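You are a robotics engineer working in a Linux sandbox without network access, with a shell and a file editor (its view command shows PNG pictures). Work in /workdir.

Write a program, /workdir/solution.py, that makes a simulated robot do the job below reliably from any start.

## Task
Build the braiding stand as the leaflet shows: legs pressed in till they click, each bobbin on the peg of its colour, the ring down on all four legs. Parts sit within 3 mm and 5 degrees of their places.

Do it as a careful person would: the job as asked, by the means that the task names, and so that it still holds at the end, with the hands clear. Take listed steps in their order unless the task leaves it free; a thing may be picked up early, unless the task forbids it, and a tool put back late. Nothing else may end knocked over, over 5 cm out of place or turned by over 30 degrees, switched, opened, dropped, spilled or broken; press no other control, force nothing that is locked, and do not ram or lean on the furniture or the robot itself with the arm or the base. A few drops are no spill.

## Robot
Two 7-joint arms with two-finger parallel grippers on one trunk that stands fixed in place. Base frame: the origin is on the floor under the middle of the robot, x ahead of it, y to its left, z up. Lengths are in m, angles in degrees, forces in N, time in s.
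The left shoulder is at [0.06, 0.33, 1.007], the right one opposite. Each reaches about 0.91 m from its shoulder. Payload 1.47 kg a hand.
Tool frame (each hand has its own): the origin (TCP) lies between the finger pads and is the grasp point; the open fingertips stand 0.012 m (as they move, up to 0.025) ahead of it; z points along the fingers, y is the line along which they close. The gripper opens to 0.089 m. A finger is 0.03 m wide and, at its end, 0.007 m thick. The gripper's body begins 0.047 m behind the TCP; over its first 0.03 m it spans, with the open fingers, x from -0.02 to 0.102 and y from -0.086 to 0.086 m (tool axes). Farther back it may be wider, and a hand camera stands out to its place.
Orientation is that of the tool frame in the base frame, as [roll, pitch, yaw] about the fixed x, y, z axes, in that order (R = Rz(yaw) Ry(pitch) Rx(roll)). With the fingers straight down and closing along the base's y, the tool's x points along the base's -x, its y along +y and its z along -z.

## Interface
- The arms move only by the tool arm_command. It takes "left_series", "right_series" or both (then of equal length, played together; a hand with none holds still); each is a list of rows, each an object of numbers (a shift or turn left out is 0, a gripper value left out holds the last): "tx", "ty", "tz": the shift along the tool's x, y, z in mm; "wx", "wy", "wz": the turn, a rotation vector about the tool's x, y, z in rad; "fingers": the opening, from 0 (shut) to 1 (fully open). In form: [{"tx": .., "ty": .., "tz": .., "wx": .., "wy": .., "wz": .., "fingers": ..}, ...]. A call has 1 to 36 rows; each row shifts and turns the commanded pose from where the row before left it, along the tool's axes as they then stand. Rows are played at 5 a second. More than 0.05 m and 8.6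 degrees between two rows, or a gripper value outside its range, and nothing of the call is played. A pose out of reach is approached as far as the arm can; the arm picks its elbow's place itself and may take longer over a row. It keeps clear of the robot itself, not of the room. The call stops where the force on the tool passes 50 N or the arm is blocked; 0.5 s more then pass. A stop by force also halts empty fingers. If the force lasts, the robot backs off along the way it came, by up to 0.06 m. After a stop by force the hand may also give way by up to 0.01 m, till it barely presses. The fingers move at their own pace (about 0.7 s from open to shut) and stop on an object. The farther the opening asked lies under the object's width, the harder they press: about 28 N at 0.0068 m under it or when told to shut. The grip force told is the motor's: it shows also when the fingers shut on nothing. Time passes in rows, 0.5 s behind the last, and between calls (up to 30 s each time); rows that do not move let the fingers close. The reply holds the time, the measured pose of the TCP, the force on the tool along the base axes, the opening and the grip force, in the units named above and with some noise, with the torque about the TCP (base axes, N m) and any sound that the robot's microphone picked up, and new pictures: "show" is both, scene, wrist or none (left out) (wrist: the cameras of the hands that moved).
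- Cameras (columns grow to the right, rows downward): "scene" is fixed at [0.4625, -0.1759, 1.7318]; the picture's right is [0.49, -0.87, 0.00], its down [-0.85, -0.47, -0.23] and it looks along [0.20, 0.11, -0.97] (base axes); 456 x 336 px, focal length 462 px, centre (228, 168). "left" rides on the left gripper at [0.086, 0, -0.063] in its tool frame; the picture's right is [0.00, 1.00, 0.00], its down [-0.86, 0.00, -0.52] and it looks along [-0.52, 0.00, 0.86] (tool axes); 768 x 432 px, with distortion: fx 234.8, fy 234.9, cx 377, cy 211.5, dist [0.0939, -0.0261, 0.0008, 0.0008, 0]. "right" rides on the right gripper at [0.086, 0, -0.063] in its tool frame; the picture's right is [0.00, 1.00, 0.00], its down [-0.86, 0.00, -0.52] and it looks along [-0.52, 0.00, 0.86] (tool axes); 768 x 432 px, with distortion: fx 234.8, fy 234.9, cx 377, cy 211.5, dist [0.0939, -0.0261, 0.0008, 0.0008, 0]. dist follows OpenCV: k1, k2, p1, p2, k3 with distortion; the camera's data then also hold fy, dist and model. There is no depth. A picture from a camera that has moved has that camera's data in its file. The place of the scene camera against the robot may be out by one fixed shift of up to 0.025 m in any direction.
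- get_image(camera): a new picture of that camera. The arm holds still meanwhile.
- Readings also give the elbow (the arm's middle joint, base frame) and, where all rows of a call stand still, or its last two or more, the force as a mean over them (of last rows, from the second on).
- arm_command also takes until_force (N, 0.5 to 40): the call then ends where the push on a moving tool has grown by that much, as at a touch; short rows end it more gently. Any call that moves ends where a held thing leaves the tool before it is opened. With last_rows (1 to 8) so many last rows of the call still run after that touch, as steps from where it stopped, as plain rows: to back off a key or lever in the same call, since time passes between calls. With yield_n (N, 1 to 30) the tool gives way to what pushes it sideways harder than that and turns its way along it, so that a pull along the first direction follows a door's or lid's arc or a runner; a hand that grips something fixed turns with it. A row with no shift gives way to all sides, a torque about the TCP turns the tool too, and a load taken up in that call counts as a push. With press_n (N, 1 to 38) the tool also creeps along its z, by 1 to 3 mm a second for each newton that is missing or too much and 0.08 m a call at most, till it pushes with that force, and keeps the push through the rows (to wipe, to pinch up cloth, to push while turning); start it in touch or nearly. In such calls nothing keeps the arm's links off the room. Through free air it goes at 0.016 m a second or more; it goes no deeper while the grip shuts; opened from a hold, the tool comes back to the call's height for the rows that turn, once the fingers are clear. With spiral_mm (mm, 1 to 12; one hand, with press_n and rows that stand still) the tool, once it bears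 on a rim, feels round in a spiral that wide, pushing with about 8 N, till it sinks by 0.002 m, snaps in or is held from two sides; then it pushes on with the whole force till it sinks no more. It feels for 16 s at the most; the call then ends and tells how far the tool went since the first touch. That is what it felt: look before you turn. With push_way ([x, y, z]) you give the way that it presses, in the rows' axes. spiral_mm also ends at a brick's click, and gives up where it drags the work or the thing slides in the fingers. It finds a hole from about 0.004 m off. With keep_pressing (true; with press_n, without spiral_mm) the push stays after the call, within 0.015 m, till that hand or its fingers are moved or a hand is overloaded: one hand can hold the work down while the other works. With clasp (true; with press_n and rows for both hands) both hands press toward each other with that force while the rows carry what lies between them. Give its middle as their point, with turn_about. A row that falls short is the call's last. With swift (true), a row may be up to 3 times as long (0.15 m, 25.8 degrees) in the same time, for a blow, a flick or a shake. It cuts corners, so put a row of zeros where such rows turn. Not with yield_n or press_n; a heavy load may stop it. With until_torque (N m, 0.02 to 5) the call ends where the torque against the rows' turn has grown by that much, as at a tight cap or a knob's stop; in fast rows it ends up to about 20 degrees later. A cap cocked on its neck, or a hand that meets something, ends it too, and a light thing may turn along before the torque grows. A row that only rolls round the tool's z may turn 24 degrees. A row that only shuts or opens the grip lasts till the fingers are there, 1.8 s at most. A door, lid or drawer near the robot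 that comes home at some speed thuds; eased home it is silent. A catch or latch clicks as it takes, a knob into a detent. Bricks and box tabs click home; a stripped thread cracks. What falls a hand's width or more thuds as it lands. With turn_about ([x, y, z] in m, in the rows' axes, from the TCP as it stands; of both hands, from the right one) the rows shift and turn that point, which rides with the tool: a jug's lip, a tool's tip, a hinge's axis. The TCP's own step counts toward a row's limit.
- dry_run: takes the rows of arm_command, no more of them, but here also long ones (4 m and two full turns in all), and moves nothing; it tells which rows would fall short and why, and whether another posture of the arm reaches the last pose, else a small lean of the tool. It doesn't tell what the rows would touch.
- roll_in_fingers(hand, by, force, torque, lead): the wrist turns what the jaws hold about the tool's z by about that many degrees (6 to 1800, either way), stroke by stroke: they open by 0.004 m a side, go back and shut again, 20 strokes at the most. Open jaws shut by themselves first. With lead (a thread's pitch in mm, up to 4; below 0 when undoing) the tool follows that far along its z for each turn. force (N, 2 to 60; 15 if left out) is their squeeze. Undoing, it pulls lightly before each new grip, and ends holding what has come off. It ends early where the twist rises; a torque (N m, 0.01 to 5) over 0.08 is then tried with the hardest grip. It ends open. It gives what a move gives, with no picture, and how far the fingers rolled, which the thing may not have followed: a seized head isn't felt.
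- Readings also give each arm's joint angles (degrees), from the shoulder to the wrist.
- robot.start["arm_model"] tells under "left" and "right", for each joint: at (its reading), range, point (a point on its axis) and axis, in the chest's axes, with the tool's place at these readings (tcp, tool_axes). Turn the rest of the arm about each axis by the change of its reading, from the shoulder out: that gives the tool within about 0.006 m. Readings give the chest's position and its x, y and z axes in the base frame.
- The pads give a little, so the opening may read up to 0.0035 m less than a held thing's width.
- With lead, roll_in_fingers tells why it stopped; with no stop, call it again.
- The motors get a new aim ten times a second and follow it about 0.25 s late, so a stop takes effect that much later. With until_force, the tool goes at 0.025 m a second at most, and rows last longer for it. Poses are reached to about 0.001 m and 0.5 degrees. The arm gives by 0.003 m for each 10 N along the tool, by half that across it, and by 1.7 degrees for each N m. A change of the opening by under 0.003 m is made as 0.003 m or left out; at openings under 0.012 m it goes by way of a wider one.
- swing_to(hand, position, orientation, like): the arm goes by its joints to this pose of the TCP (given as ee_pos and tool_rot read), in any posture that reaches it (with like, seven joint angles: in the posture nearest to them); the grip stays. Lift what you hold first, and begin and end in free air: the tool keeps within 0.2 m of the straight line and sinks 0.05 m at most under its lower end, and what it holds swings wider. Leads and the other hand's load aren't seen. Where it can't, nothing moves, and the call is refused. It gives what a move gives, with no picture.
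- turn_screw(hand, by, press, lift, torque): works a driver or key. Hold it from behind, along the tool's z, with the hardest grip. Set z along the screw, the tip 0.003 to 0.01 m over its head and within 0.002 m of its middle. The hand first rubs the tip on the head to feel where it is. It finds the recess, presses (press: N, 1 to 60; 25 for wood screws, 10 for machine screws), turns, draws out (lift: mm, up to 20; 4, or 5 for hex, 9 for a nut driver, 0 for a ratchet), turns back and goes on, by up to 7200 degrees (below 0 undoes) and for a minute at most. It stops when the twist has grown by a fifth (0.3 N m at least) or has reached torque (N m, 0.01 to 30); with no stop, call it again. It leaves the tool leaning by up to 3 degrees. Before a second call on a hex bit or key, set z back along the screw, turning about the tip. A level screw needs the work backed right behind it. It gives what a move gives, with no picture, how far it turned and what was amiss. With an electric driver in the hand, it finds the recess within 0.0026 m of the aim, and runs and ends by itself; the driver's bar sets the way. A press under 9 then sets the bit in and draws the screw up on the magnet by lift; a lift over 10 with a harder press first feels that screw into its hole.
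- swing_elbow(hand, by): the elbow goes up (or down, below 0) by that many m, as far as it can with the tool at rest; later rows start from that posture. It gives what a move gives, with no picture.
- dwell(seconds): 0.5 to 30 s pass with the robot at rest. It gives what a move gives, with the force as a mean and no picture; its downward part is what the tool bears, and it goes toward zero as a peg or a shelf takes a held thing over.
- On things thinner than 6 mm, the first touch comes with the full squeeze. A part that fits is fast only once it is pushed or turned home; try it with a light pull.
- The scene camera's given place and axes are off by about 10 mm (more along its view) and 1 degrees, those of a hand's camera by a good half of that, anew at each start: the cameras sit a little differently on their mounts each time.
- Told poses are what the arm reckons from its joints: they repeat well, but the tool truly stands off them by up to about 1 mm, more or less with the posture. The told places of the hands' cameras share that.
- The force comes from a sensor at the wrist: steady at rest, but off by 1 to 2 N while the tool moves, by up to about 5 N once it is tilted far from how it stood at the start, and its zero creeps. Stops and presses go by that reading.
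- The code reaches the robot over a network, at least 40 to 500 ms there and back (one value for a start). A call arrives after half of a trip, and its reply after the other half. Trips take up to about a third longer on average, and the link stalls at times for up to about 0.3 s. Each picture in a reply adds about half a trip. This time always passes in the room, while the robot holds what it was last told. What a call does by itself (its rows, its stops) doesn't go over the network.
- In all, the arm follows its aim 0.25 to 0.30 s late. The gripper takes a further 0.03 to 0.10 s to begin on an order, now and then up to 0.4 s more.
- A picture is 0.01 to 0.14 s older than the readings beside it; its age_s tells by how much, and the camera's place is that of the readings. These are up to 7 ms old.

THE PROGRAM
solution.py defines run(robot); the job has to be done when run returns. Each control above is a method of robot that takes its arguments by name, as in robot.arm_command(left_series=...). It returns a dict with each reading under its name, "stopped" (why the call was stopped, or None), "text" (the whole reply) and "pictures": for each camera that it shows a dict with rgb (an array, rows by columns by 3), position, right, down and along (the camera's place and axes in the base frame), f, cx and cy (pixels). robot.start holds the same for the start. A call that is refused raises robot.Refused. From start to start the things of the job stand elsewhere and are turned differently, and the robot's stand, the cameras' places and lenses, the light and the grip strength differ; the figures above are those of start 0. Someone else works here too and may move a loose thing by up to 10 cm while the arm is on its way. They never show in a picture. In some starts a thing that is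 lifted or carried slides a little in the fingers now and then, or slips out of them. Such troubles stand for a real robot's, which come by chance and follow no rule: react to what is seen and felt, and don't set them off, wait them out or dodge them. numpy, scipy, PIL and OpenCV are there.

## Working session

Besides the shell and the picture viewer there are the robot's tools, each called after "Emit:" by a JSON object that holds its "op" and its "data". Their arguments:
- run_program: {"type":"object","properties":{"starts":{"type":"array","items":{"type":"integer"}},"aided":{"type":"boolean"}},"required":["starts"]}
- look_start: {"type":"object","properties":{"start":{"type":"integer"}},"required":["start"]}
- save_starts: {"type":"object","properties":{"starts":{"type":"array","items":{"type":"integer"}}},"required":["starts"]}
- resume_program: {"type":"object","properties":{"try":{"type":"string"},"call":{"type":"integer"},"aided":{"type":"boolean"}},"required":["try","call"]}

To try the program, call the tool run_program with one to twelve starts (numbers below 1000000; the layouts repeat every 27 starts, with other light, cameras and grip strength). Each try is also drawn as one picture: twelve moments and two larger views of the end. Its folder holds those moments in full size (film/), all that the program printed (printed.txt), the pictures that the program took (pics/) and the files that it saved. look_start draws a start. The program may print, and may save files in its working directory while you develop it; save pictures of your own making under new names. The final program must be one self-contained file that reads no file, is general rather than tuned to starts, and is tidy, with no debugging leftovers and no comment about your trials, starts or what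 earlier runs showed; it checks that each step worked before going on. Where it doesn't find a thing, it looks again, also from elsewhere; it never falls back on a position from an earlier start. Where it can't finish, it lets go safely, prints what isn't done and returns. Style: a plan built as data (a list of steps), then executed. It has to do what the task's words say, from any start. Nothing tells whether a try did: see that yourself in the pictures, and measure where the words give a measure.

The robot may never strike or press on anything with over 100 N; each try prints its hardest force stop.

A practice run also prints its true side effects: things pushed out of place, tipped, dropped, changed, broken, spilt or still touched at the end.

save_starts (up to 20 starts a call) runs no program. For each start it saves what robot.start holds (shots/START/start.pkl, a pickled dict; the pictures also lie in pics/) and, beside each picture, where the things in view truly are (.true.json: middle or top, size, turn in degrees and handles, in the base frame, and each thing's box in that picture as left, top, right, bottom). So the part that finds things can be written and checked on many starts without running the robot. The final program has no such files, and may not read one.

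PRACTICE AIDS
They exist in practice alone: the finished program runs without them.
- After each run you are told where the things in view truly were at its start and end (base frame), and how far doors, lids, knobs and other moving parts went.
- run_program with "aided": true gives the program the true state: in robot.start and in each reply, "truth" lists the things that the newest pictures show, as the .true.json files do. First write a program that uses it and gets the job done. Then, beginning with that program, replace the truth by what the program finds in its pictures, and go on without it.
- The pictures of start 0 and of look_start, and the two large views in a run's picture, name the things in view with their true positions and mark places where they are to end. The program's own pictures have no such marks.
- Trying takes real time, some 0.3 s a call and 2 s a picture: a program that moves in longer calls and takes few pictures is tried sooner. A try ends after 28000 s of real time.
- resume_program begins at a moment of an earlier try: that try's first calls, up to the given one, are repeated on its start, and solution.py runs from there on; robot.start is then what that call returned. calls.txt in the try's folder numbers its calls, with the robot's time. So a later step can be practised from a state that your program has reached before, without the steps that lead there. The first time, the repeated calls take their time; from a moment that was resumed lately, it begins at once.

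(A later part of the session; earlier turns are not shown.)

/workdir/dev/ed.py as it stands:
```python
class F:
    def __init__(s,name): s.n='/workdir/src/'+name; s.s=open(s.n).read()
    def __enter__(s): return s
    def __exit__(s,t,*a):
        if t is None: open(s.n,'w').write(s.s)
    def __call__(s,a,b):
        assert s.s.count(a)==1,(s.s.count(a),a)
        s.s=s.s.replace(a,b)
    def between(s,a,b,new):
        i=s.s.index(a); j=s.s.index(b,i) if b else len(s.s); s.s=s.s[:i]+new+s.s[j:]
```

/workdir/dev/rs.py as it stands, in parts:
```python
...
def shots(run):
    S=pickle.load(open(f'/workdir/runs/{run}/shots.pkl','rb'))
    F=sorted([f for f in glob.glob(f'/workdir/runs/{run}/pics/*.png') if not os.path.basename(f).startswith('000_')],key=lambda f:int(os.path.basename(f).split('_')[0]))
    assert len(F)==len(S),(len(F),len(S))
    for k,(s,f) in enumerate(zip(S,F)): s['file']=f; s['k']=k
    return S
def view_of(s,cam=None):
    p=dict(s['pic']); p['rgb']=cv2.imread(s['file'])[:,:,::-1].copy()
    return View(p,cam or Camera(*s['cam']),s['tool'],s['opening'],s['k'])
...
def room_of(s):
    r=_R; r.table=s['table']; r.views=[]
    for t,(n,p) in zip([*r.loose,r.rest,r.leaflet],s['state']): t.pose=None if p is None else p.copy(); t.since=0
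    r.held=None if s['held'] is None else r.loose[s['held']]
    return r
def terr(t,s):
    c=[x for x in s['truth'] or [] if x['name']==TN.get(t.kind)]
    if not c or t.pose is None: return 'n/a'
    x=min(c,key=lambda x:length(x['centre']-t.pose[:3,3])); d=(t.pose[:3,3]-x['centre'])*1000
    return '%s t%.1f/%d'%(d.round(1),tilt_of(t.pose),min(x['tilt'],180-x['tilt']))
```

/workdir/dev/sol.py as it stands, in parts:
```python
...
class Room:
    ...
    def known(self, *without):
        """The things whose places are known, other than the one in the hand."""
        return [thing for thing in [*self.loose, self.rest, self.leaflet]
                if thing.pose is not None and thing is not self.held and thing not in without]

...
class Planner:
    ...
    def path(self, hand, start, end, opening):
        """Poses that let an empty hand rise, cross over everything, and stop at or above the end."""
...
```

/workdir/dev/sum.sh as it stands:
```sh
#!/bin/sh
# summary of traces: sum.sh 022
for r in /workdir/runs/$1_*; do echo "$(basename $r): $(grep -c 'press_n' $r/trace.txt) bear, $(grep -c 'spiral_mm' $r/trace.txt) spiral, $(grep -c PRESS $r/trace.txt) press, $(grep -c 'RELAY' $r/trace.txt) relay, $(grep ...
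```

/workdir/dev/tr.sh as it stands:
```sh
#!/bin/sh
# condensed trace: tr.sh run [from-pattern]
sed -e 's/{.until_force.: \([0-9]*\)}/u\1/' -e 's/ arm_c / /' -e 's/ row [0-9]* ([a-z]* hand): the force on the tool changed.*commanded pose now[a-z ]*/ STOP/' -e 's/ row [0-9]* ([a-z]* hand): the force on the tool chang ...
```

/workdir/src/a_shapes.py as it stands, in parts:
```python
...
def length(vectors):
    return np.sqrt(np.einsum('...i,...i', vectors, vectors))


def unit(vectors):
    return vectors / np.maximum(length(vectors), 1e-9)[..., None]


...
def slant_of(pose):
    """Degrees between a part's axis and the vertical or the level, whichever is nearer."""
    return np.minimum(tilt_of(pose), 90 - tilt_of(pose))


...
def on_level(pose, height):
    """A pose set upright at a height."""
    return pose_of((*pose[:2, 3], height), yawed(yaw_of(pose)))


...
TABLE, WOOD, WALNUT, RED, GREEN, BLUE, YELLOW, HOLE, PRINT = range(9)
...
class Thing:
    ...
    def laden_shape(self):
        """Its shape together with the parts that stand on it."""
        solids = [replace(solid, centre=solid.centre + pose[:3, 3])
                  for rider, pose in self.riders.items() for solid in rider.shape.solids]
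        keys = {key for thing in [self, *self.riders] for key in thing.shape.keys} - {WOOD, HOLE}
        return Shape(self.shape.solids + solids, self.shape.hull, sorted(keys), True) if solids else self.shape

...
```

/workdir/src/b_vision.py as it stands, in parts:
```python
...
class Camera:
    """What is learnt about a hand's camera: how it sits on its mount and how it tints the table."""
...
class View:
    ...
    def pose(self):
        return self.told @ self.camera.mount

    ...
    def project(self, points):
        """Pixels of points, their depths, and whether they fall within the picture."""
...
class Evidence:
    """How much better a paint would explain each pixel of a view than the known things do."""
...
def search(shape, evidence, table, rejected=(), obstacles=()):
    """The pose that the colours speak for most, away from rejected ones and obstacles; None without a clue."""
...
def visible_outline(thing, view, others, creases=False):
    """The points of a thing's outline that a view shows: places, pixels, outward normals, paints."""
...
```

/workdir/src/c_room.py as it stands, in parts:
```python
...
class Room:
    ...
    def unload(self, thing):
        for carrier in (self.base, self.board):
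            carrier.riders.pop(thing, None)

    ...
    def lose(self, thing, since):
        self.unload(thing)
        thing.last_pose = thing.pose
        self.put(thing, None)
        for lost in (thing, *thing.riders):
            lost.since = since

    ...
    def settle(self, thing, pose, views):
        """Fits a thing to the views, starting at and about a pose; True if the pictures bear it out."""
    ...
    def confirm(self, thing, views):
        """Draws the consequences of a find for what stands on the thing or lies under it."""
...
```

Emit:
{"op": "run_program", "data": {"starts": [55,56,57,58,59,60,61,62], "aided": true}}

```text
start 55: the program ran to its end; ended at 611 s after 316 calls; force stops 0; side effects: none; picture: runs/031_start55/film.png
truly, at the start (base frame, m): braiding stand base middle [0.662, -0.104, 0.763], turned -95.0 degrees; braiding bobbin middle [0.689, 0.086, 0.771], turned 10.0 degrees; braiding bobbin middle [0.52, -0.12, 0.76], turned -177.0 degrees; braiding bobbin middle [0.583, 0.21, 0.764], turned -72.0 degrees; braiding bobbin middle [0.631, 0.086, 0.771], turned -40.0 degrees; braiding ring middle [0.647, -0.324, 0.776], turned -85.0 degrees; stand leg middle [0.573, 0.156, 0.813], turned -90.0 degrees; stand leg middle [0.631, 0.156, 0.813], turned -90.0 degrees; stand leg middle [0.689, 0.156, 0.813], turned -90.0 degrees; stand leg middle [0.747, 0.156, 0.813], turned -90.0 degrees; spool pack middle [0.572, 0.425, 0.759], turned -95.0 degrees; leg board middle [0.66, 0.12, 0.755], turned -90.0 degrees; ring rest middle [0.647, -0.324, 0.753], turned -85.0 degrees; spool pack middle [0.66, 0.425, 0.759], turned -84.0 degrees
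truly, at the end (base frame, m): braiding stand base middle [0.663, -0.104, 0.763], turned -95.0 degrees; braiding bobbin middle [0.596, -0.024, 0.784], turned -1.0 degrees; braiding bobbin middle [0.583, -0.171, 0.784], turned -171.0 degrees; braiding bobbin middle [0.73, -0.184, 0.784], turned -3.0 degrees; braiding bobbin middle [0.744, -0.037, 0.784], turned -70.0 degrees; braiding ring middle [0.663, -0.104, 0.858], turned -95.0 degrees; stand leg middle [0.705, -0.069, 0.807], turned -104.0 degrees; stand leg middle [0.698, -0.146, 0.807], turned -128.0 degrees; stand leg middle [0.62, -0.139, 0.807], turned -116.0 degrees; stand leg middle [0.627, -0.062, 0.807], turned -104.0 degrees; spool pack middle [0.572, 0.425, 0.759], turned -95.0 degrees; spool pack middle [0.572, 0.519, 0.759], turned -86.0 degrees; ring rest middle [0.647, -0.324, 0.753], turned -85.0 degrees; spool pack middle [0.66, 0.425, 0.759], turned -84.0 degrees; calculator middle [0.3, -0.58, 0.81], turned 174.0 degrees; mat middle [0.66, 0.472, 0.742], turned -90.0 degrees
put the green bobbin on its peg: the green bobbin is not where it was.
put the green bobbin on its peg: the green bobbin is not where it was.
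The stand is built.

start 56: the program ran to its end; ended at 630 s after 289 calls; force stops 0; side effects: none; picture: runs/031_start56/film.png
truly, at the start (base frame, m): braiding stand base middle [0.686, -0.099, 0.763], turned -81.0 degrees; braiding bobbin middle [0.689, 0.086, 0.771], turned 10.0 degrees; braiding bobbin middle [0.506, -0.062, 0.76], turned 83.0 degrees; braiding bobbin middle [0.747, 0.086, 0.771], turned 60.0 degrees; braiding bobbin middle [0.631, 0.086, 0.771], turned -40.0 degrees; braiding ring middle [0.631, -0.364, 0.776], turned -82.0 degrees; stand leg middle [0.573, 0.156, 0.813], turned -90.0 degrees; stand leg middle [0.631, 0.156, 0.813], turned -90.0 degrees; stand leg middle [0.689, 0.156, 0.813], turned -90.0 degrees; stand leg middle [0.747, 0.156, 0.813], turned -90.0 degrees; ring rest middle [0.631, -0.364, 0.753], turned -82.0 degrees; leg board middle [0.66, 0.12, 0.755], turned -90.0 degrees; spool pack middle [0.572, 0.425, 0.759], turned -95.0 degrees
truly, at the end (base frame, m): braiding stand base middle [0.686, -0.099, 0.763], turned -81.0 degrees; braiding bobbin middle [0.602, -0.037, 0.784], turned -6.0 degrees; braiding bobbin middle [0.624, -0.184, 0.784], turned 121.0 degrees; braiding bobbin middle [0.771, -0.16, 0.784], turned 93.0 degrees; braiding bobbin middle [0.748, -0.015, 0.784], turned -52.0 degrees; braiding ring middle [0.686, -0.099, 0.858], turned -81.0 degrees; stand leg middle [0.73, -0.132, 0.807], turned -116.0 degrees; stand leg middle [0.718, -0.054, 0.807], turned -98.0 degrees; stand leg middle [0.653, -0.144, 0.807], turned -111.0 degrees; stand leg middle [0.641, -0.066, 0.807], turned -114.0 degrees; spool pack middle [0.572, 0.425, 0.759], turned -95.0 degrees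; ring rest middle [0.631, -0.364, 0.753], turned -82.0 degrees; spool pack middle [0.572, 0.519, 0.759], turned -86.0 degrees; spool pack middle [0.66, 0.425, 0.759], turned -84.0 degrees; calculator middle [0.3, -0.58, 0.81], turned 174.0 degrees; mat middle [0.66, 0.472, 0.742], turned -90.0 degrees
put the yellow bobbin on its peg: the fingers have missed the yellow bobbin.
The stand is built.

start 57: the program ran to its end; ended at 567 s after 274 calls; force stops 0; side effects: none; picture: runs/031_start57/film.png
truly, at the start (base frame, m): braiding stand base middle [0.681, -0.149, 0.763], turned -96.0 degrees; braiding bobbin middle [0.689, 0.036, 0.771], turned 10.0 degrees; braiding bobbin middle [0.577, 0.203, 0.76], turned -103.0 degrees; braiding bobbin middle [0.781, 0.036, 0.771], turned -156.0 degrees; braiding bobbin middle [0.631, 0.036, 0.771], turned -40.0 degrees; braiding ring middle [0.631, -0.4, 0.776], turned -114.0 degrees; stand leg middle [0.573, 0.106, 0.813], turned -90.0 degrees; stand leg middle [0.631, 0.106, 0.813], turned -90.0 degrees; stand leg middle [0.689, 0.106, 0.813], turned -90.0 degrees; stand leg middle [0.747, 0.106, 0.813], turned -90.0 degrees; spool pack middle [0.572, 0.375, 0.759], turned -95.0 degrees; ring rest middle [0.631, -0.4, 0.753], turned -114.0 degrees; leg board middle [0.66, 0.07, 0.755], turned -90.0 degrees; spool pack middle [0.66, 0.375, 0.759], turned -84.0 degrees; spool pack middle [0.572, 0.469, 0.759], turned -86.0 degrees
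truly, at the end (base frame, m): braiding stand base middle [0.681, -0.149, 0.763], turned -96.0 degrees; braiding bobbin middle [0.615, -0.068, 0.784], turned 2.0 degrees; braiding bobbin middle [0.6, -0.215, 0.784], turned -140.0 degrees; braiding bobbin middle [0.747, -0.231, 0.784], turned -145.0 degrees; braiding bobbin middle [0.763, -0.084, 0.784], turned -65.0 degrees; braiding ring middle [0.681, -0.149, 0.858], turned -96.0 degrees; stand leg middle [0.716, -0.192, 0.807], turned -122.0 degrees; stand leg middle [0.724, -0.115, 0.807], turned -113.0 degrees; stand leg middle [0.646, -0.106, 0.807], turned -117.0 degrees; stand leg middle [0.638, -0.184, 0.807], turned -130.0 degrees; spool pack middle [0.572, 0.375, 0.759], turned -95.0 degrees; spool pack middle [0.572, 0.469, 0.759], turned -86.0 degrees; ring rest middle [0.631, -0.4, 0.753], turned -114.0 degrees; spool pack middle [0.66, 0.375, 0.759], turned -84.0 degrees; spool pack middle [0.66, 0.469, 0.759], turned -92.0 degrees; mat middle [0.66, 0.422, 0.742], turned -90.0 degrees
put the yellow bobbin on its peg: the yellow bobbin is not where it was.
The stand is built.

start 58: the program ran to its end; ended at 542 s after 290 calls; force stops 0; side effects: none; picture: runs/031_start58/film.png
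truly, at the start (base frame, m): braiding stand base middle [0.66, -0.05, 0.763], turned -90.0 degrees; braiding bobbin middle [0.689, 0.136, 0.771], turned 10.0 degrees; braiding bobbin middle [0.691, 0.262, 0.76], turned 122.0 degrees; braiding bobbin middle [0.779, 0.084, 0.76], turned 105.0 degrees; braiding bobbin middle [0.631, 0.136, 0.771], turned -40.0 degrees; braiding ring middle [0.647, -0.282, 0.776], turned -77.0 degrees; stand leg middle [0.573, 0.206, 0.813], turned -90.0 degrees; stand leg middle [0.631, 0.206, 0.813], turned -90.0 degrees; stand leg middle [0.689, 0.206, 0.813], turned -90.0 degrees; stand leg middle [0.747, 0.206, 0.813], turned -90.0 degrees; ring rest middle [0.647, -0.282, 0.753], turned -77.0 degrees; spool pack middle [0.572, 0.475, 0.759], turned -95.0 degrees; leg board middle [0.66, 0.17, 0.755], turned -90.0 degrees
truly, at the end (base frame, m): braiding stand base middle [0.66, -0.05, 0.763], turned -90.0 degrees; braiding bobbin middle [0.587, 0.024, 0.784], turned 0.0 degrees; braiding bobbin middle [0.586, -0.124, 0.784], turned 152.0 degrees; braiding bobbin middle [0.734, -0.124, 0.784], turned 143.0 degrees; braiding bobbin middle [0.735, 0.023, 0.784], turned -86.0 degrees; braiding ring middle [0.66, -0.05, 0.858], turned -90.0 degrees; stand leg middle [0.699, -0.089, 0.807], turned -104.0 degrees; stand leg middle [0.699, -0.011, 0.807], turned -99.0 degrees; stand leg middle [0.621, -0.089, 0.807], turned -119.0 degrees; stand leg middle [0.621, -0.011, 0.807], turned -107.0 degrees; spool pack middle [0.572, 0.475, 0.759], turned -95.0 degrees; calculator middle [0.3, -0.53, 0.81], turned 174.0 degrees; ring rest middle [0.647, -0.282, 0.753], turned -77.0 degrees; spool pack middle [0.66, 0.475, 0.759],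 turned -84.0 degrees; spool pack middle [0.572, 0.569, 0.759], turned -86.0 degrees; rubber stamp middle [0.33, -0.65, 0.839], turned -172.0 degrees
put the yellow bobbin on its peg: the fingers have missed the yellow bobbin.
The stand is built.

start 59: the program ran to its end; ended at 517 s after 256 calls; force stops 0; side effects: none; picture: runs/031_start59/film.png
truly, at the start (base frame, m): braiding stand base middle [0.654, -0.054, 0.763], turned -89.0 degrees; braiding bobbin middle [0.679, 0.136, 0.771], turned 7.0 degrees; braiding bobbin middle [0.543, 0.068, 0.758], turned 178.0 degrees; braiding bobbin middle [0.737, 0.133, 0.771], turned 57.0 degrees; braiding bobbin middle [0.621, 0.14, 0.771], turned -43.0 degrees; braiding ring middle [0.633, -0.271, 0.776], turned -94.0 degrees; stand leg middle [0.567, 0.213, 0.813], turned -93.0 degrees; stand leg middle [0.625, 0.21, 0.813], turned -93.0 degrees; stand leg middle [0.683, 0.206, 0.813], turned -93.0 degrees; stand leg middle [0.741, 0.203, 0.813], turned -93.0 degrees; spool pack middle [0.572, 0.475, 0.759], turned -95.0 degrees; leg board middle [0.652, 0.172, 0.755], turned -93.0 degrees; spool pack middle [0.66, 0.475, 0.759], turned -84.0 degrees; spool pack middle [0.572, 0.569, 0.759], turned -86.0 degrees; mat middle [0.66, 0.522, 0.742], turned -90.0 degrees; spool pack middle [0.66, 0.569, 0.759], turned -92.0 degrees
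truly, at the end (base frame, m): braiding stand base middle [0.654, -0.054, 0.763], turned -89.0 degrees; braiding bobbin middle [0.579, 0.018, 0.784], turned -7.0 degrees; braiding bobbin middle [0.582, -0.13, 0.784], turned 161.0 degrees; braiding bobbin middle [0.73, -0.126, 0.784], turned 109.0 degrees; braiding bobbin middle [0.726, 0.022, 0.784], turned -83.0 degrees; braiding ring middle [0.654, -0.054, 0.858], turned -89.0 degrees; stand leg middle [0.694, -0.092, 0.807], turned -109.0 degrees; stand leg middle [0.692, -0.014, 0.807], turned -107.0 degrees; stand leg middle [0.616, -0.094, 0.807], turned -123.0 degrees; stand leg middle [0.614, -0.016, 0.807], turned -104.0 degrees; spool pack middle [0.572, 0.475, 0.759], turned -95.0 degrees; calculator middle [0.3, -0.53, 0.81], turned 174.0 degrees; ring rest middle [0.633, -0.271, 0.753], turned -94.0 degrees; spool pack middle [0.66, 0.475, 0.759], turned -84.0 degrees; spool pack middle [0.572, 0.569, 0.759], turned -86.0 degrees; rubber stamp middle [0.33, -0.65, 0.839], turned -172.0 degrees
The stand is built.

start 60: the program ran to its end; ended at 554 s after 291 calls; force stops 0; side effects: none; picture: runs/031_start60/film.png
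truly, at the start (base frame, m): braiding stand base middle [0.657, -0.157, 0.763], turned -95.0 degrees; braiding bobbin middle [0.689, 0.036, 0.771], turned 10.0 degrees; braiding bobbin middle [0.734, 0.177, 0.76], turned -131.0 degrees; braiding bobbin middle [0.744, -0.037, 0.758], turned 173.0 degrees; braiding bobbin middle [0.631, 0.036, 0.771], turned -40.0 degrees; braiding ring middle [0.633, -0.395, 0.776], turned -86.0 degrees; stand leg middle [0.573, 0.106, 0.813], turned -90.0 degrees; stand leg middle [0.631, 0.106, 0.813], turned -90.0 degrees; stand leg middle [0.689, 0.106, 0.813], turned -90.0 degrees; stand leg middle [0.747, 0.106, 0.813], turned -90.0 degrees; spool pack middle [0.572, 0.375, 0.759], turned -95.0 degrees; leg board middle [0.66, 0.07, 0.755], turned -90.0 degrees; spool pack middle [0.66, 0.375, 0.759], turned -84.0 degrees; spool pack middle [0.572, 0.469, 0.759], turned -86.0 degrees; ring rest middle [0.633, -0.395, 0.753], turned -86.0 degrees
truly, at the end (base frame, m): 
The stand is built.

start 61: the program ran to its end; ended at 517 s after 283 calls; force stops 0; side effects: none; picture: runs/031_start61/film.png
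truly, at the start (base frame, m): braiding stand base middle [0.674, -0.088, 0.763], turned -87.0 degrees; braiding bobbin middle [0.689, 0.086, 0.771], turned 10.0 degrees; braiding bobbin middle [0.658, 0.245, 0.76], turned -115.0 degrees; braiding bobbin middle [0.771, 0.085, 0.771], turned -119.0 degrees; braiding bobbin middle [0.631, 0.086, 0.771], turned -40.0 degrees; braiding ring middle [0.621, -0.326, 0.776], turned -90.0 degrees; stand leg middle [0.573, 0.156, 0.813], turned -90.0 degrees; stand leg middle [0.631, 0.156, 0.813], turned -90.0 degrees; stand leg middle [0.689, 0.156, 0.813], turned -90.0 degrees; stand leg middle [0.747, 0.156, 0.813], turned -90.0 degrees; spool pack middle [0.572, 0.425, 0.759], turned -95.0 degrees; leg board middle [0.66, 0.12, 0.755], turned -90.0 degrees; spool pack middle [0.66, 0.425, 0.759], turned -84.0 degrees; spool pack middle [0.572, 0.519, 0.759], turned -86.0 degrees
truly, at the end (base frame, m): braiding stand base middle [0.673, -0.087, 0.763], turned -87.0 degrees; braiding bobbin middle [0.596, -0.017, 0.784], turned -10.0 degrees; braiding bobbin middle [0.603, -0.165, 0.784], turned -145.0 degrees; braiding bobbin middle [0.751, -0.157, 0.784], turned -82.0 degrees; braiding bobbin middle [0.744, -0.01, 0.784], turned -67.0 degrees; braiding ring middle [0.673, -0.087, 0.858], turned -87.0 degrees; stand leg middle [0.71, -0.046, 0.807], turned -102.0 degrees; stand leg middle [0.632, -0.05, 0.807], turned -104.0 degrees; stand leg middle [0.714, -0.124, 0.807], turned -122.0 degrees; stand leg middle [0.636, -0.128, 0.807], turned -103.0 degrees; spool pack middle [0.572, 0.425, 0.759], turned -95.0 degrees; ring rest middle [0.621, -0.326, 0.753], turned -90.0 degrees; spool pack middle [0.572,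 0.519, 0.759], turned -86.0 degrees; spool pack middle [0.66, 0.425, 0.759], turned -84.0 degrees; calculator middle [0.3, -0.58, 0.81], turned 174.0 degrees; mat middle [0.66, 0.472, 0.742], turned -90.0 degrees
put the blue bobbin on its peg: the blue bobbin has slipped out of the fingers.
The stand is built.

start 62: the program ran to its end; ended at 533 s after 294 calls; force stops 0; side effects: none; picture: runs/031_start62/film.png
truly, at the start (base frame, m): braiding stand base middle [0.701, -0.086, 0.763], turned -85.0 degrees; braiding bobbin middle [0.739, 0.086, 0.771], turned 10.0 degrees; braiding bobbin middle [0.562, 0.14, 0.76], turned -37.0 degrees; braiding bobbin middle [0.818, 0.077, 0.771], turned -120.0 degrees; braiding bobbin middle [0.681, 0.086, 0.771], turned -40.0 degrees; braiding ring middle [0.673, -0.363, 0.776], turned -67.0 degrees; stand leg middle [0.623, 0.156, 0.813], turned -90.0 degrees; stand leg middle [0.681, 0.156, 0.813], turned -90.0 degrees; stand leg middle [0.739, 0.156, 0.813], turned -90.0 degrees; stand leg middle [0.797, 0.156, 0.813], turned -90.0 degrees; spool pack middle [0.622, 0.425, 0.759], turned -95.0 degrees; leg board middle [0.71, 0.12, 0.755], turned -90.0 degrees; ring rest middle [0.673, -0.363, 0.753], turned -67.0 degrees
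truly, at the end (base frame, m): braiding stand base middle [0.701, -0.085, 0.763], turned -85.0 degrees; braiding bobbin middle [0.621, -0.018, 0.784], turned -4.0 degrees; braiding bobbin middle [0.634, -0.165, 0.784], turned -28.0 degrees; braiding bobbin middle [0.781, -0.152, 0.784], turned -79.0 degrees; braiding bobbin middle [0.768, -0.005, 0.784], turned -87.0 degrees; braiding ring middle [0.701, -0.085, 0.858], turned -85.0 degrees; stand leg middle [0.743, -0.121, 0.807], turned -112.0 degrees; stand leg middle [0.736, -0.043, 0.807], turned -104.0 degrees; stand leg middle [0.665, -0.128, 0.807], turned -119.0 degrees; stand leg middle [0.658, -0.05, 0.807], turned -112.0 degrees; spool pack middle [0.622, 0.425, 0.759], turned -95.0 degrees; calculator middle [0.35, -0.58, 0.81], turned 174.0 degrees; ring rest middle [0.673, -0.363, 0.753], turned -67.0 degrees; spool pack middle [0.622, 0.519, 0.759], turned -86.0 degrees; spool pack middle [0.71, 0.425, 0.759], turned -84.0 degrees; mat middle [0.71, 0.472, 0.742], turned -90.0 degrees
put the green bobbin on its peg: the green bobbin has slipped out of the fingers.
put the green bobbin on its peg: the green bobbin is not where it was.
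The stand is built.
```

```bash
cd /workdir; dev/sum.sh 031; for s in 56 58; do dev/tr.sh 031_start$s | grep -B11 -A9 "have missed" | cut -c1-150; echo; done
```

```text
031_start55: 3 bear, 0 spiral, 0 press, 2 relay, 2 lost, real 629.
031_start56: 3 bear, 0 spiral, 0 press, 0 relay, 0 lost, real 593.
031_start57: 2 bear, 0 spiral, 0 press, 0 relay, 1 lost, real 551.
031_start58: 5 bear, 0 spiral, 0 press, 0 relay, 0 lost, real 567.
031_start59: 1 bear, 0 spiral, 0 press, 0 relay, 0 lost, real 532.
031_start60: 5 bear, 0 spiral, 0 press, 2 relay, 1 lost, real 582.
031_start61: 2 bear, 0 spiral, 0 press, 0 relay, 0 lost, real 534.
031_start62: 2 bear, 0 spiral, 0 press, 1 relay, 1 lost, real 537.
179 395s swing l 0 [.4604 .3604 1.0201|-14.8 35.0 -0.2] o42.8 F [0. -0.3 0.2] J [-10 -36 1 153 26 33 -41] 
181 399s r 11 [.5041 -.0635 1.0196|30.3 39.7 -0.2] o52.4 F [2.4 0. 0.1] J [-1 -16 33 139 23 15 -16] 
 look 42 yellow bobbin err[-0.8 -0.9 -0.3] t0.0/0
183 409s r 10 u6 [.5037 -.0644 .8451|30.2 39.7 -0.1] o52.4 F [2.6 0.3 -0.3]
 look 43 yellow bobbin err[0.3 -1.3 -0.2] t0.0/0
185 412s r 2 [.5036 -.0655 .8350|30.2 39.7 -0.1] o52.4 F [2.3 0.3 -0.3]
186 415s r 4 u6 [.5037 -.0647 .7753|29.5 40.0 0.3] o52.4 F [2.3 0.2 0. ]
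187 417s r 1 [.5037 -.0648 .7754|29.5 40.0 0.3] o0.0 F [2.3 0.3 -0.3]
188 418s r 1 [.5037 -.0648 .7754|29.5 40.0 0.3] o53.2 F [2.3 0.1 0. ]
189 420s r 5 [.5036 -.0646 .8454|29.4 39.9 0.3] o53.2 F [2.4 0.3 -0.3]
 look 44 
 MISHAP the fingers have missed the yellow bobbin
 find 1 yellow bobbin LOST
192 424s r 4 [.5029 -.0644 .9195|29.5 39.9 0.3] o53.2 F [2.1 0.4 -0.2]
193 427s r 9 [.6562 -.1696 .9200|45.1 25.0 -0.2] o88.7 F [1.5 0.5 -0.4]
 look 45 
 find 2 yellow bobbin err[0.4 -0.9 -0.2] t0.0/0
 CHOOSE yellow bobbin right cost 2.7 final [.5223 -.1417 .7756|15.0 40.0 0.0] [.6209 -.1862 .7998|45.0 40.0 0.0] .0356
196 433s r 8 [.5223 -.1414 .9193|15.0 40.2 0.1] o52.8 F [2.8 0.1 -0.4]
 look 46 yellow bobbin err[0.2 -1.1 -0.3] t0.0/0
198 438s r 5 u6 [.5228 -.1416 .8457|15.1 40.1 -0.1] o52.8 F [2.5 0.3 -0.4]

178 339s l 3 [.7337 .0242 .9142|-59.5 40.5 -0.0] o42.5 F [-0.5 1.6 -0.8]
179 342s l 11 [.6912 .2641 .9150|-74.9 40.1 -0.1] o52.4 F [-0.4 0.9 -0.5] J [-58 68 80 92 -34 54 -58] 
 look 41 yellow bobbin err[-0.3 -2. -1.2] t0.0/0
181 347s l 5 u6 [.6914 .2641 .8450|-74.9 40.1 -0.1] o52.4 F [-0.7 1.3 -0.2]
 look 42 yellow bobbin err[-0.3 -1.5 -1.2] t0.0/0
183 348s l 2 [.6892 .2636 .8345|-74.9 40.1 -0.1] o52.4 F [-0.6 1.1 -0.4]
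184 352s l 4 u6 [.6902 .2641 .7752|-74.9 39.6 0.0] o52.4 F [-0.7 1.3 -0.4]
185 353s l 1 [.6901 .2640 .7751|-74.9 39.6 0.0] o0.0 F [-0.9 1. -0.3]
186 355s l 1 [.6901 .2640 .7751|-74.9 39.6 0.0] o52.7 F [-0.8 1.4 -0.4]
187 356s l 5 [.6900 .2639 .8452|-74.9 39.6 0.0] o52.7 F [-0.7 1.1 -0.2]
 look 43 
 MISHAP the fingers have missed the yellow bobbin
 find 1 yellow bobbin LOST
190 359s l 4 [.6897 .2641 .9192|-75.0 39.6 0.0] o52.7 F [-0.5 1.1 -0.5]
191 362s l 11 [.6308 .0174 .9196|-45.0 25.2 0.0] o88.7 F [-0.1 0.8 -0.1] J [-24 40 61 101 -44 38 8] 
 look 44 
 find 2 yellow bobbin err[0.6 -1.5 -1. ] t0.0/0
 CHOOSE yellow bobbin left cost 2.9 final [.7324 .3055 .7749|-0.0 40.0 0.0] [.5823 -.1243 .7994|-30.0 40.0 -0.1] .0356
194 367s l 12 [.7320 .3054 .9192|-0.4 39.9 0.2] o52.7 F [0.2 1.6 -0.1] J [-32 28 34 107 -58 12 46] 
 look 45 yellow bobbin err[0.5 -1.7 -0.9] t0.0/0
196 372s l 5 u6 [.7332 .3055 .8451|0.0 40.0 0.1] o52.7 F [0.1 1.6 -0.3]
```

```bash
cd /workdir; for s in 55 62; do dev/tr.sh 031_start$s | sed -n '/== put the green/,/== put the blue/p' | grep -E "CHOOSE|look|find|MISHAP|held" | cut -c1-150; echo; done
```

```text
 CHOOSE green bobbin right cost 3.5 final [.5839 .2049 .7759|97.6 31.5 0.0] [.7215 -.1924 .7964|45.0 50.0 -0.0] .0356
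 look 30 green bobbin err[-0.8 3.5 -3.8] t0.0/16
 look 31 green bobbin err[-0.6 4.6 -3.8] t0.0/16
 held 32 False green bobbin err[-1.2 4.3 -3.5] t0.1/16 chg [-0.9 0.7 0. -0. 0. 0. ]
 look 32 
 CHOOSE green bobbin right cost 2.0 final [.5829 .2045 .8212|97.6 49.9 0.1] [.7220 -.1939 .7964|48.3 50.0 -0.0] .0351
 held 33 False green bobbin err[2.8 4. -4.5] t0.1/16 chg [0. -0. 0. -0. -0. -0.]
 look 33 base err[-1.1 -0.4 1.1] t0.1/0 y-0.2
 held 34 False green bobbin err[3.6 4.1 -4.4] t0.1/16 chg [0.2 -0.2 -0.7 -0. -0. 0. ]
 look 34 base err[-0.8 -0.3 1.4] t0.1/0 y-0.1
 look 35 base err[-0.8 -0.8 1.5] t0.0/0 y-0.1; ?green bobbin LOST LOST green bobbin
 MISHAP the green bobbin is not where it was
 find 1 green bobbin LOST
 look 36 
 find 2 green bobbin err[-1.4 0.7 7.5] t90.0/80
 CHOOSE green bobbin right cost 27.9 RELAY [.6559 -.2275 .7917|83.2 15.0 -0.0] [.5907 .2374 .7750|89.7 45.0 -0.0] 0.04
 look 37 green bobbin err[-1.3 1.1 8.1] t90.0/80
 look 38 green bobbin err[-1.5 1.7 7.6] t90.0/80
 held 39 False green bobbin err[-1.7 0.6 -3. ] t89.9/82 chg [-0.9 -1.9 -11. -0. -0. -0. ]
 look 39 
 CHOOSE green bobbin right cost 21.9 RELAY [.6556 -.2257 .8422|85.0 14.9 -0.1] [.5914 .2325 .7847|89.7 47.2 -0.0] .0411
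 held 40 False green bobbin err[-1.6 0.9 -2.3] t89.9/84 chg [-0.2 -1.2 -0.3 0. 0. -0. ]
 look 40 
 look 41 ?green bobbin err[-4.2 -11.6 -0. ] t90.0/90
 CHOOSE green bobbin right cost 14.3 final [.5783 .2544 .7675|-0.3 60.0 -0.0] [.7295 -.1949 .7980|-90.0 -30.0 -0.0] .0356
 look 42 ?green bobbin err[-4.2 -11.6 -0. ] t90.0/90
 look 43 ?green bobbin LOST LOST green bobbin
 MISHAP the green bobbin is not where it was
 find 1 green bobbin LOST
 look 44 
 find 2 green bobbin err[-1.3 -1.3 11.6] t90.0/90
 CHOOSE green bobbin right cost 10.4 final [.5814 .2657 .7721|-4.9 60.0 -0.0] [.7295 -.1879 .7978|-90.0 -30.0 -0.0] .0356
 look 45 green bobbin err[-1.1 -0.8 11. ] t90.0/90
 look 46 green bobbin err[-1. -0.3 7.1] t90.0/90
 held 47 False green bobbin err[-1.5 -0.8 6.7] t89.9/90 chg [-0.9 -0.7 0. -0. -0. -0. ]
 look 47 
 CHOOSE green bobbin right cost 7.6 final [.5821 .2671 .8172|-5.5 60.1 -0.2] [.7306 -.1877 .7970|-82.9 -30.0 -0.0] .0356
 held 48 False green bobbin err[0. -3.3 1.2] t0.3/0 chg [-0.2 3.5 -1.3 0. -0. 0. ]
 look 48 base err[-0.6 -2.3 0.8] t0.1/0 y-0.1
 held 49 False green bobbin err[0.1 -2.5 0.3] t0.3/0 chg [0. 1.2 -0.1 0. 0. 0. ]
 look 49 base err[-0.6 -2.5 0.9] t0.1/0 y-0.1
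 look 50 base err[-0.7 -2.7 0.7] t0.0/0 y-0.1; green bobbin err[-0.4 -3.3 0.7] t0.1/0

 CHOOSE green bobbin right cost 5.4 final [.8095 .0745 .7870|15.0 50.0 0.1] [.7762 -.1609 .8007|59.9 50.0 0.1] .0356
 look 30 green bobbin err[-0.1 -0.8 0.8] t0.1/0
 look 31 green bobbin err[-0.2 -0.8 0.8] t0.1/0
138 241s r 6 [.8090 .0740 .8375|15.2 49.9 -0.2] o0.0 F [0.1 -0.3 -0.5] J row 6 (right hand): the held thing left the tool; the commanded pose is now t
 MISHAP the green bobbin has slipped out of the fingers
 find 0 green bobbin LOST
 look 32 
 find 1 green bobbin LOST
 look 33 
 find 2 green bobbin err[11.2 10. -10.7] t0.0/0
 CHOOSE green bobbin left cost 18.4 RELAY [.8262 .0906 .7800|-30.0 50.0 -0.0] [.6432 .1583 .8110|-15.0 50.0 0.0] .0356
 look 34 ?green bobbin LOST LOST green bobbin
 MISHAP the green bobbin is not where it was
 find 1 green bobbin LOST
 look 35 
 find 2 green bobbin err[0.3 0.4 0.3] t0.0/0
 CHOOSE green bobbin right cost 5.4 final [.8144 .0740 .7870|15.0 50.0 0.0] [.7762 -.1609 .8007|59.9 50.0 0.1] .0356
 look 36 green bobbin err[0. 0.2 0.3] t0.0/0
 look 37 green bobbin err[-0.3 -0.1 0.3] t0.0/0
 held 38 False green bobbin err[-0.5 -0.2 0.4] t0.1/0 chg [-0.3 -0.6 0. -0. -0. -0. ]
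 look 38 
 CHOOSE green bobbin right cost 1.2 final [.8139 .0740 .8371|15.0 50.1 0.0] [.7753 -.1598 .8007|54.7 50.0 0.1] .0357
 held 39 False green bobbin err[-0.2 -0.9 -0.1] t0.2/0 chg [0. -0. 0. 0. -0. -0.]
 look 39 base err[-0.4 -0.8 0.1] t0.0/0 y0.0
 held 40 False green bobbin err[0. -1. 0.] t0.2/0 chg [0. -0. 0. 0. -0. -0.]
 look 40 base err[-0.5 -0.7 0.2] t0.1/0 y0.0
 look 41 base err[-0.8 -0.8 0.3] t0.0/0 y0.0; green bobbin err[-0.4 -1.3 -1.3] t0.0/0
```

```bash
cd /workdir/dev; cat > u1.py <<'E'
from rs import *
np.set_printoptions(precision=1,suppress=True,linewidth=200)
S=shots('031_start55'); ims=[]
for k in (7,8,30,31,32,33):
    s=S[k]; cam=[Camera(*x['cam']) for x in S[10:] if x['hand']==s['hand']][0]; v=view_of(s,cam); r=room_of(S[max(k,10)+(k>=30)]); t=r.bobbins['green']
    if k>=32: t.pose=s['state'][7][1]
    px=v.project(t.pose[:3,3][None])[0][0]; d=length(t.pose[:3,3]-v.eye); h=int(0.045*v.focal/d)
    M=np.array([[150/h,0,150-px[0]*150/h],[0,150/h,150-px[1]*150/h]])
    im=cv2.warpAffine(v.rgb[:,:,::-1],M,(300,300),flags=cv2.INTER_CUBIC); im2=im.copy()
    for p in visible_outline(t,v,r.known(t))[1]: cv2.circle(im2,tuple((M@np.r_[p,1]).astype(int).tolist()),1,(255,255,0),-1)
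    ims.append(np.vstack([im,im2]))
cv2.imwrite('/workdir/v/u.png',np.hstack(ims)[:, :])
print([ (s['k'],terr(room_of(s).bobbins['green'],s)) for s in S[10:33:3]])
E
python3 u1.py;  ../dev/tr.sh 031_start55 | grep -B8 -m1 "green bobbin LOST LOST" | cut -c1-170
```

```text
[(10, '[ 0.3 -0.1 -2.1] t18.5/17'), (13, '[ 0.3 -0.1 -2.1] t18.5/17'), (16, '[ 0.3 -0.1 -2.1] t18.5/17'), (19, '[ 0.3  0.9 -2.1] t18.5/16'), (22, '[ 0.3 -0.1 -2.1] t18.5/16'), (25, '[ 0.3 -0.1 -2.1] t18.5/16'), (28, '[ 1.3  0.9 -2.1] t18.5/16'), (31, '[-0.8  3.5 -3.8] t0.0/16')]
 slide_in [.7233 -.1927 .7978|48.3 49.9 0.1]
139 267s r 2 u5 [.7232 -.1924 .8295|48.3 50.1 -0.0] o35.1 F [0.6 -0.2 0.4]
140 269s r 31 u8 [.7244 -.1919 .8163|48.7 50.6 -0.4] o35.1 F [1. 0.1 0.9] J STOP
141 272s r 10 {'press_n': 9} [.7257 -.1911 .8158|49.1 51.0 -0.9] o35.1 F [0.9 0.1 8.5]
142 273s r 13 u4 [.7258 -.1913 .8158|49.2 51.2 -1.0] o35.1 F [0.7 -0.1 1.8] J STOP
143 275s r 16 u16 [.7281 -.1899 .8148|49.9 51.8 -1.6] o35.1 F [1.4 -0.1 1.1] J STOP
144 276s r 1 [.7280 -.1900 .8147|49.9 51.8 -1.6] o42.4 F [0.6 -0.1 0.6]
145 278s r 5 [.7271 -.1887 .8846|49.9 51.8 -1.7] o42.4 F [1.1 -0.1 1. ]
 look 35 base err[-0.8 -0.8 1.5] t0.0/0 y-0.1; ?green bobbin LOST LOST green bobbin
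```

View /workdir/v/u.png

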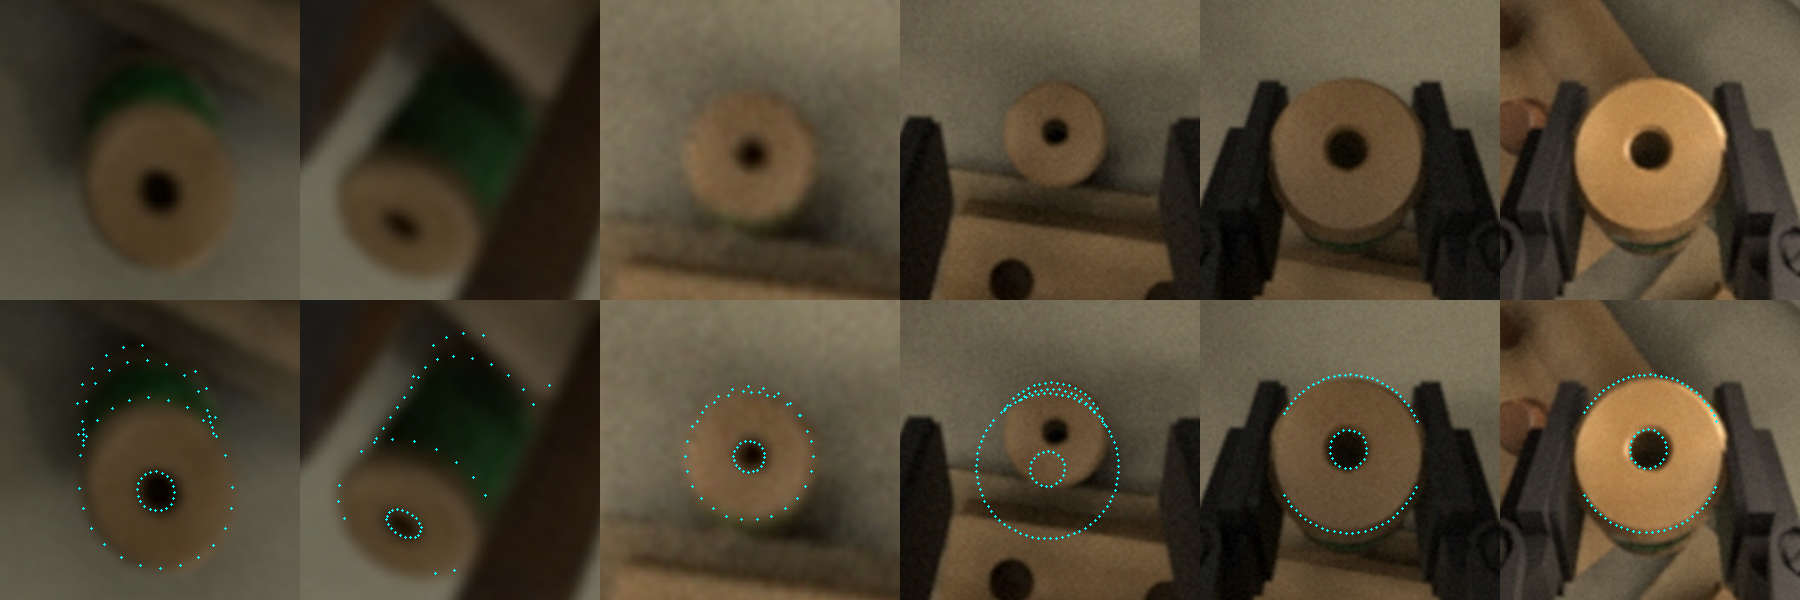

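```bash
cd /workdir/dev; cat > u2.py <<'E'
import glob,re,numpy as np
n=0;bad=[]
for f in sorted(glob.glob('/workdir/runs/0[23]*/trace.txt')):
    run=f.split('/')[-2]
    if run<'024': continue
    last=None;held=False
    for l in open(f):
        m=re.search(r'look (\d+) \??(\w+) bobbin err\[([^\]]*)\] t([\d.]+)/(\d+)',l)
        if m: last=m; held=False
        if re.match(r'\s+held .*bobbin',l) and last and not held:
            held=True; n+=1; e=np.array(last[3].split(),float)
            if np.linalg.norm(e)>3.8 or abs(float(last[4])-int(last[5]))>4: print(run,last[0])
print(n)
E
python3 u2.py; grep -c "bobbin has not gone in" ../runs/0[23]*/printed.txt | grep -v ":0"
```

```text
031_start55 look 31 green bobbin err[-0.6  4.6 -3.8] t0.0/16
031_start55 look 38 green bobbin err[-1.5  1.7  7.6] t90.0/80
031_start55 look 46 green bobbin err[-1.  -0.3  7.1] t90.0/90
197
```

```bash
cd /workdir/dev; cat > u1.py <<'E'
from rs import *
np.set_printoptions(precision=1,suppress=True,linewidth=200)
S=shots('031_start55'); ims=[]
for k,ks in ((36,37),(38,38),(43,45),(44,45),(45,46),(46,46)):
    s=S[k]; v=view_of(s); r=room_of(S[ks]); t=r.bobbins['green']
    px=v.project(t.pose[:3,3][None])[0][0]; d=length(t.pose[:3,3]-v.eye); h=int(0.045*v.focal/d)
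    M=np.array([[130/h,0,130-px[0]*130/h],[0,130/h,130-px[1]*130/h]])
    im=cv2.warpAffine(v.rgb[:,:,::-1],M,(260,260),flags=cv2.INTER_CUBIC); 
    im2=cv2.warpAffine((255*np.dstack([v.matches[TABLE],v.matches[GREEN],v.matches[WOOD]]).astype(float)).astype(np.uint8),M,(260,260))
    for p in visible_outline(t,v,r.known(t))[1]: cv2.circle(im,tuple((M@np.r_[p,1]).astype(int).tolist()),1,(255,255,0),-1)
    ims.append(np.vstack([im,im2])); print(k,terr(t,s),[ (x['centre'],x['tilt']) for x in s['truth'] if x['name']=='braiding bobbin' and length(x['centre']-t.pose[:3,3])<0.03])
cv2.imwrite('/workdir/v/u.png',np.hstack(ims))
E
python3 u1.py
```

```text
36 [-1.4  0.7  7.5] t90.0/80 [([0.658, -0.222, 0.761], 80)]
38 [-1.3  1.1  8.1] t90.0/80 [([0.658, -0.222, 0.761], 80)]
43 [-1.3 -1.3 11.6] t90.0/90 [([0.595, 0.266, 0.758], 90)]
44 [-1.3 -1.3 11.6] t90.0/90 [([0.595, 0.266, 0.758], 90)]
45 [-1.1 -0.8 11. ] t90.0/90 [([0.595, 0.266, 0.758], 90)]
46 [-1.1 -0.8 11. ] t90.0/90 [([0.595, 0.266, 0.758], 90)]
```

View /workdir/v/u.png

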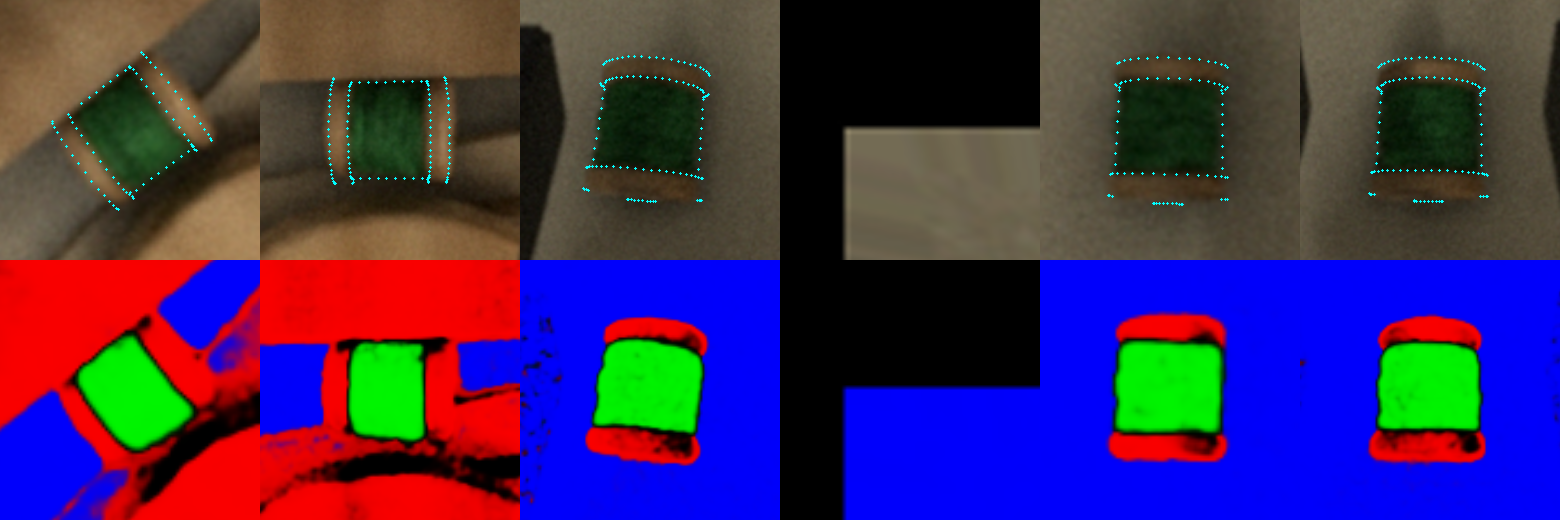

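```bash
cd /workdir/dev; python3 - <<'E'
import glob,re,numpy as np,collections
H=collections.defaultdict(list)
for f in sorted(glob.glob('/workdir/runs/0[23]*/trace.txt')):
    run=f.split('/')[-2]
    if run<'024': continue
    z0=None
    for l in open(f):
        m=re.search(r'CHOOSE (?:\w+ )?(leg|bobbin|ring) ',l)
        if m: kind=m[1]; final='final' in l
        m=re.match(r'\s+slide_in \[\S+ \S+ ([\d.]+)',l)
        if m: z0=float(m[1]); z=None; continue
        if z0 is None: continue
        m=re.search(r"arm_c \w (\d+) (\{.*\})? ?\[\S+ \S+ ([\d.]+)\|",l)
        if m and m[2] and "16}" not in m[2]: z=float(m[3])
        else:
            if z and final: H[kind].append((round(1000*(z-z0)),run))
            z0=None
for k,v in H.items(): print(k,len(v),sorted(collections.Counter(h for h,_ in v).items()))
E
python3 - <<'E'
import sys; sys.path.insert(0,'/workdir/dev')
from ed import F
with F('a_shapes.py') as f:
    f('''        self.given_up = False''','''        self.sightings = []  # the views in which it was found
        self.given_up = False''')
with F('c_room.py') as f:
    f('''        self.unload(thing)
        self.held, self.slid''','''        self.unload(thing)
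        for view in self.views:
            view.gone = view.gone + [copy(thing)]
        self.held, self.slid''')
    f.between('''        if thing.last_pose is not None and self.settle''','''    def confirm(self''','''        if thing.last_pose is not None and self.settle(thing, thing.last_pose, views):
            return self.confirm(thing, views)
        shape, rejected = thing.laden_shape(), []
        evidence = [Evidence(view, self.known(thing)) for view in views]
        for _ in range(5):
            pose = search(shape, evidence, self.table, rejected, self.known(thing))
            if pose is None:
                break
            if self.settle(thing, pose, views):
                return self.confirm(thing, views)
            rejected.append(pose)
        return False

''')
    f('''        """Draws the consequences of a find for what stands on the thing or lies under it."""
''','''        """Draws the consequences of a find; False if the thing has yet to be seen from another side."""
        ways = np.reshape([unit(thing.pose[:3, 3] - view.eye) for view in views
                           if len(visible_outline(thing, view, self.known(thing))[0]) > 15], (-1, 3))
        if not thing.shape.flat and len(views) < 6 and (ways @ ways.T > 0.96).all():
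            self.lose(thing, thing.since)
            return False
        thing.sightings = views
''')
    f('''                self.rest.pose = on_level(thing.pose, self.table)
''','''                self.rest.pose = on_level(thing.pose, self.table)
        return True
''')
    f('''        if len(views) > 2 and slant_of(trial.pose) > 2 and self.settle(thing, trial.pose, views):
            return True
''','''        if slant_of(thing.pose) > 2 and not moved:
            views = [old for old in thing.sightings if old.number >= thing.since and old not in views] + views
        if len(views) > 2 and slant_of(trial.pose) > 2 and self.settle(thing, trial.pose, views):
            return True
''')
E
grep -n "carried" ../src/*.py
```

```text
leg 223 [(-20, 1), (-13, 1), (-5, 1), (-3, 3), (-2, 16), (-1, 46), (0, 124), (1, 26), (2, 3), (18, 1), (24, 1)]
bobbin 181 [(-5, 1), (-3, 2), (-2, 11), (-1, 41), (0, 97), (1, 20), (2, 2), (3, 5), (10, 1), (18, 1)]
ring 42 [(-1, 2), (0, 24), (1, 14), (2, 1), (3, 1)]
../src/b_vision.py:49:        self.carried = []  # what the hand held at the time
../src/b_vision.py:110:        for thing in things + self.carried:
../src/b_vision.py:121:        for thing in things + self.carried:
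../src/c_room.py:18:        self.front = WORK_AREA[0, 0]  # what is carried nearer to the robot than this could fall off the table
../src/c_room.py:252:        view.carried = [copy(thing)]
../src/c_room.py:258:            view.balls, view.carried = np.vstack([view.balls, np.c_[placed(tool, balls[:, :3]), balls[:, 3]]]), []
../src/f_build.py:173:            view.carried = [copy(self.room.held)]
```

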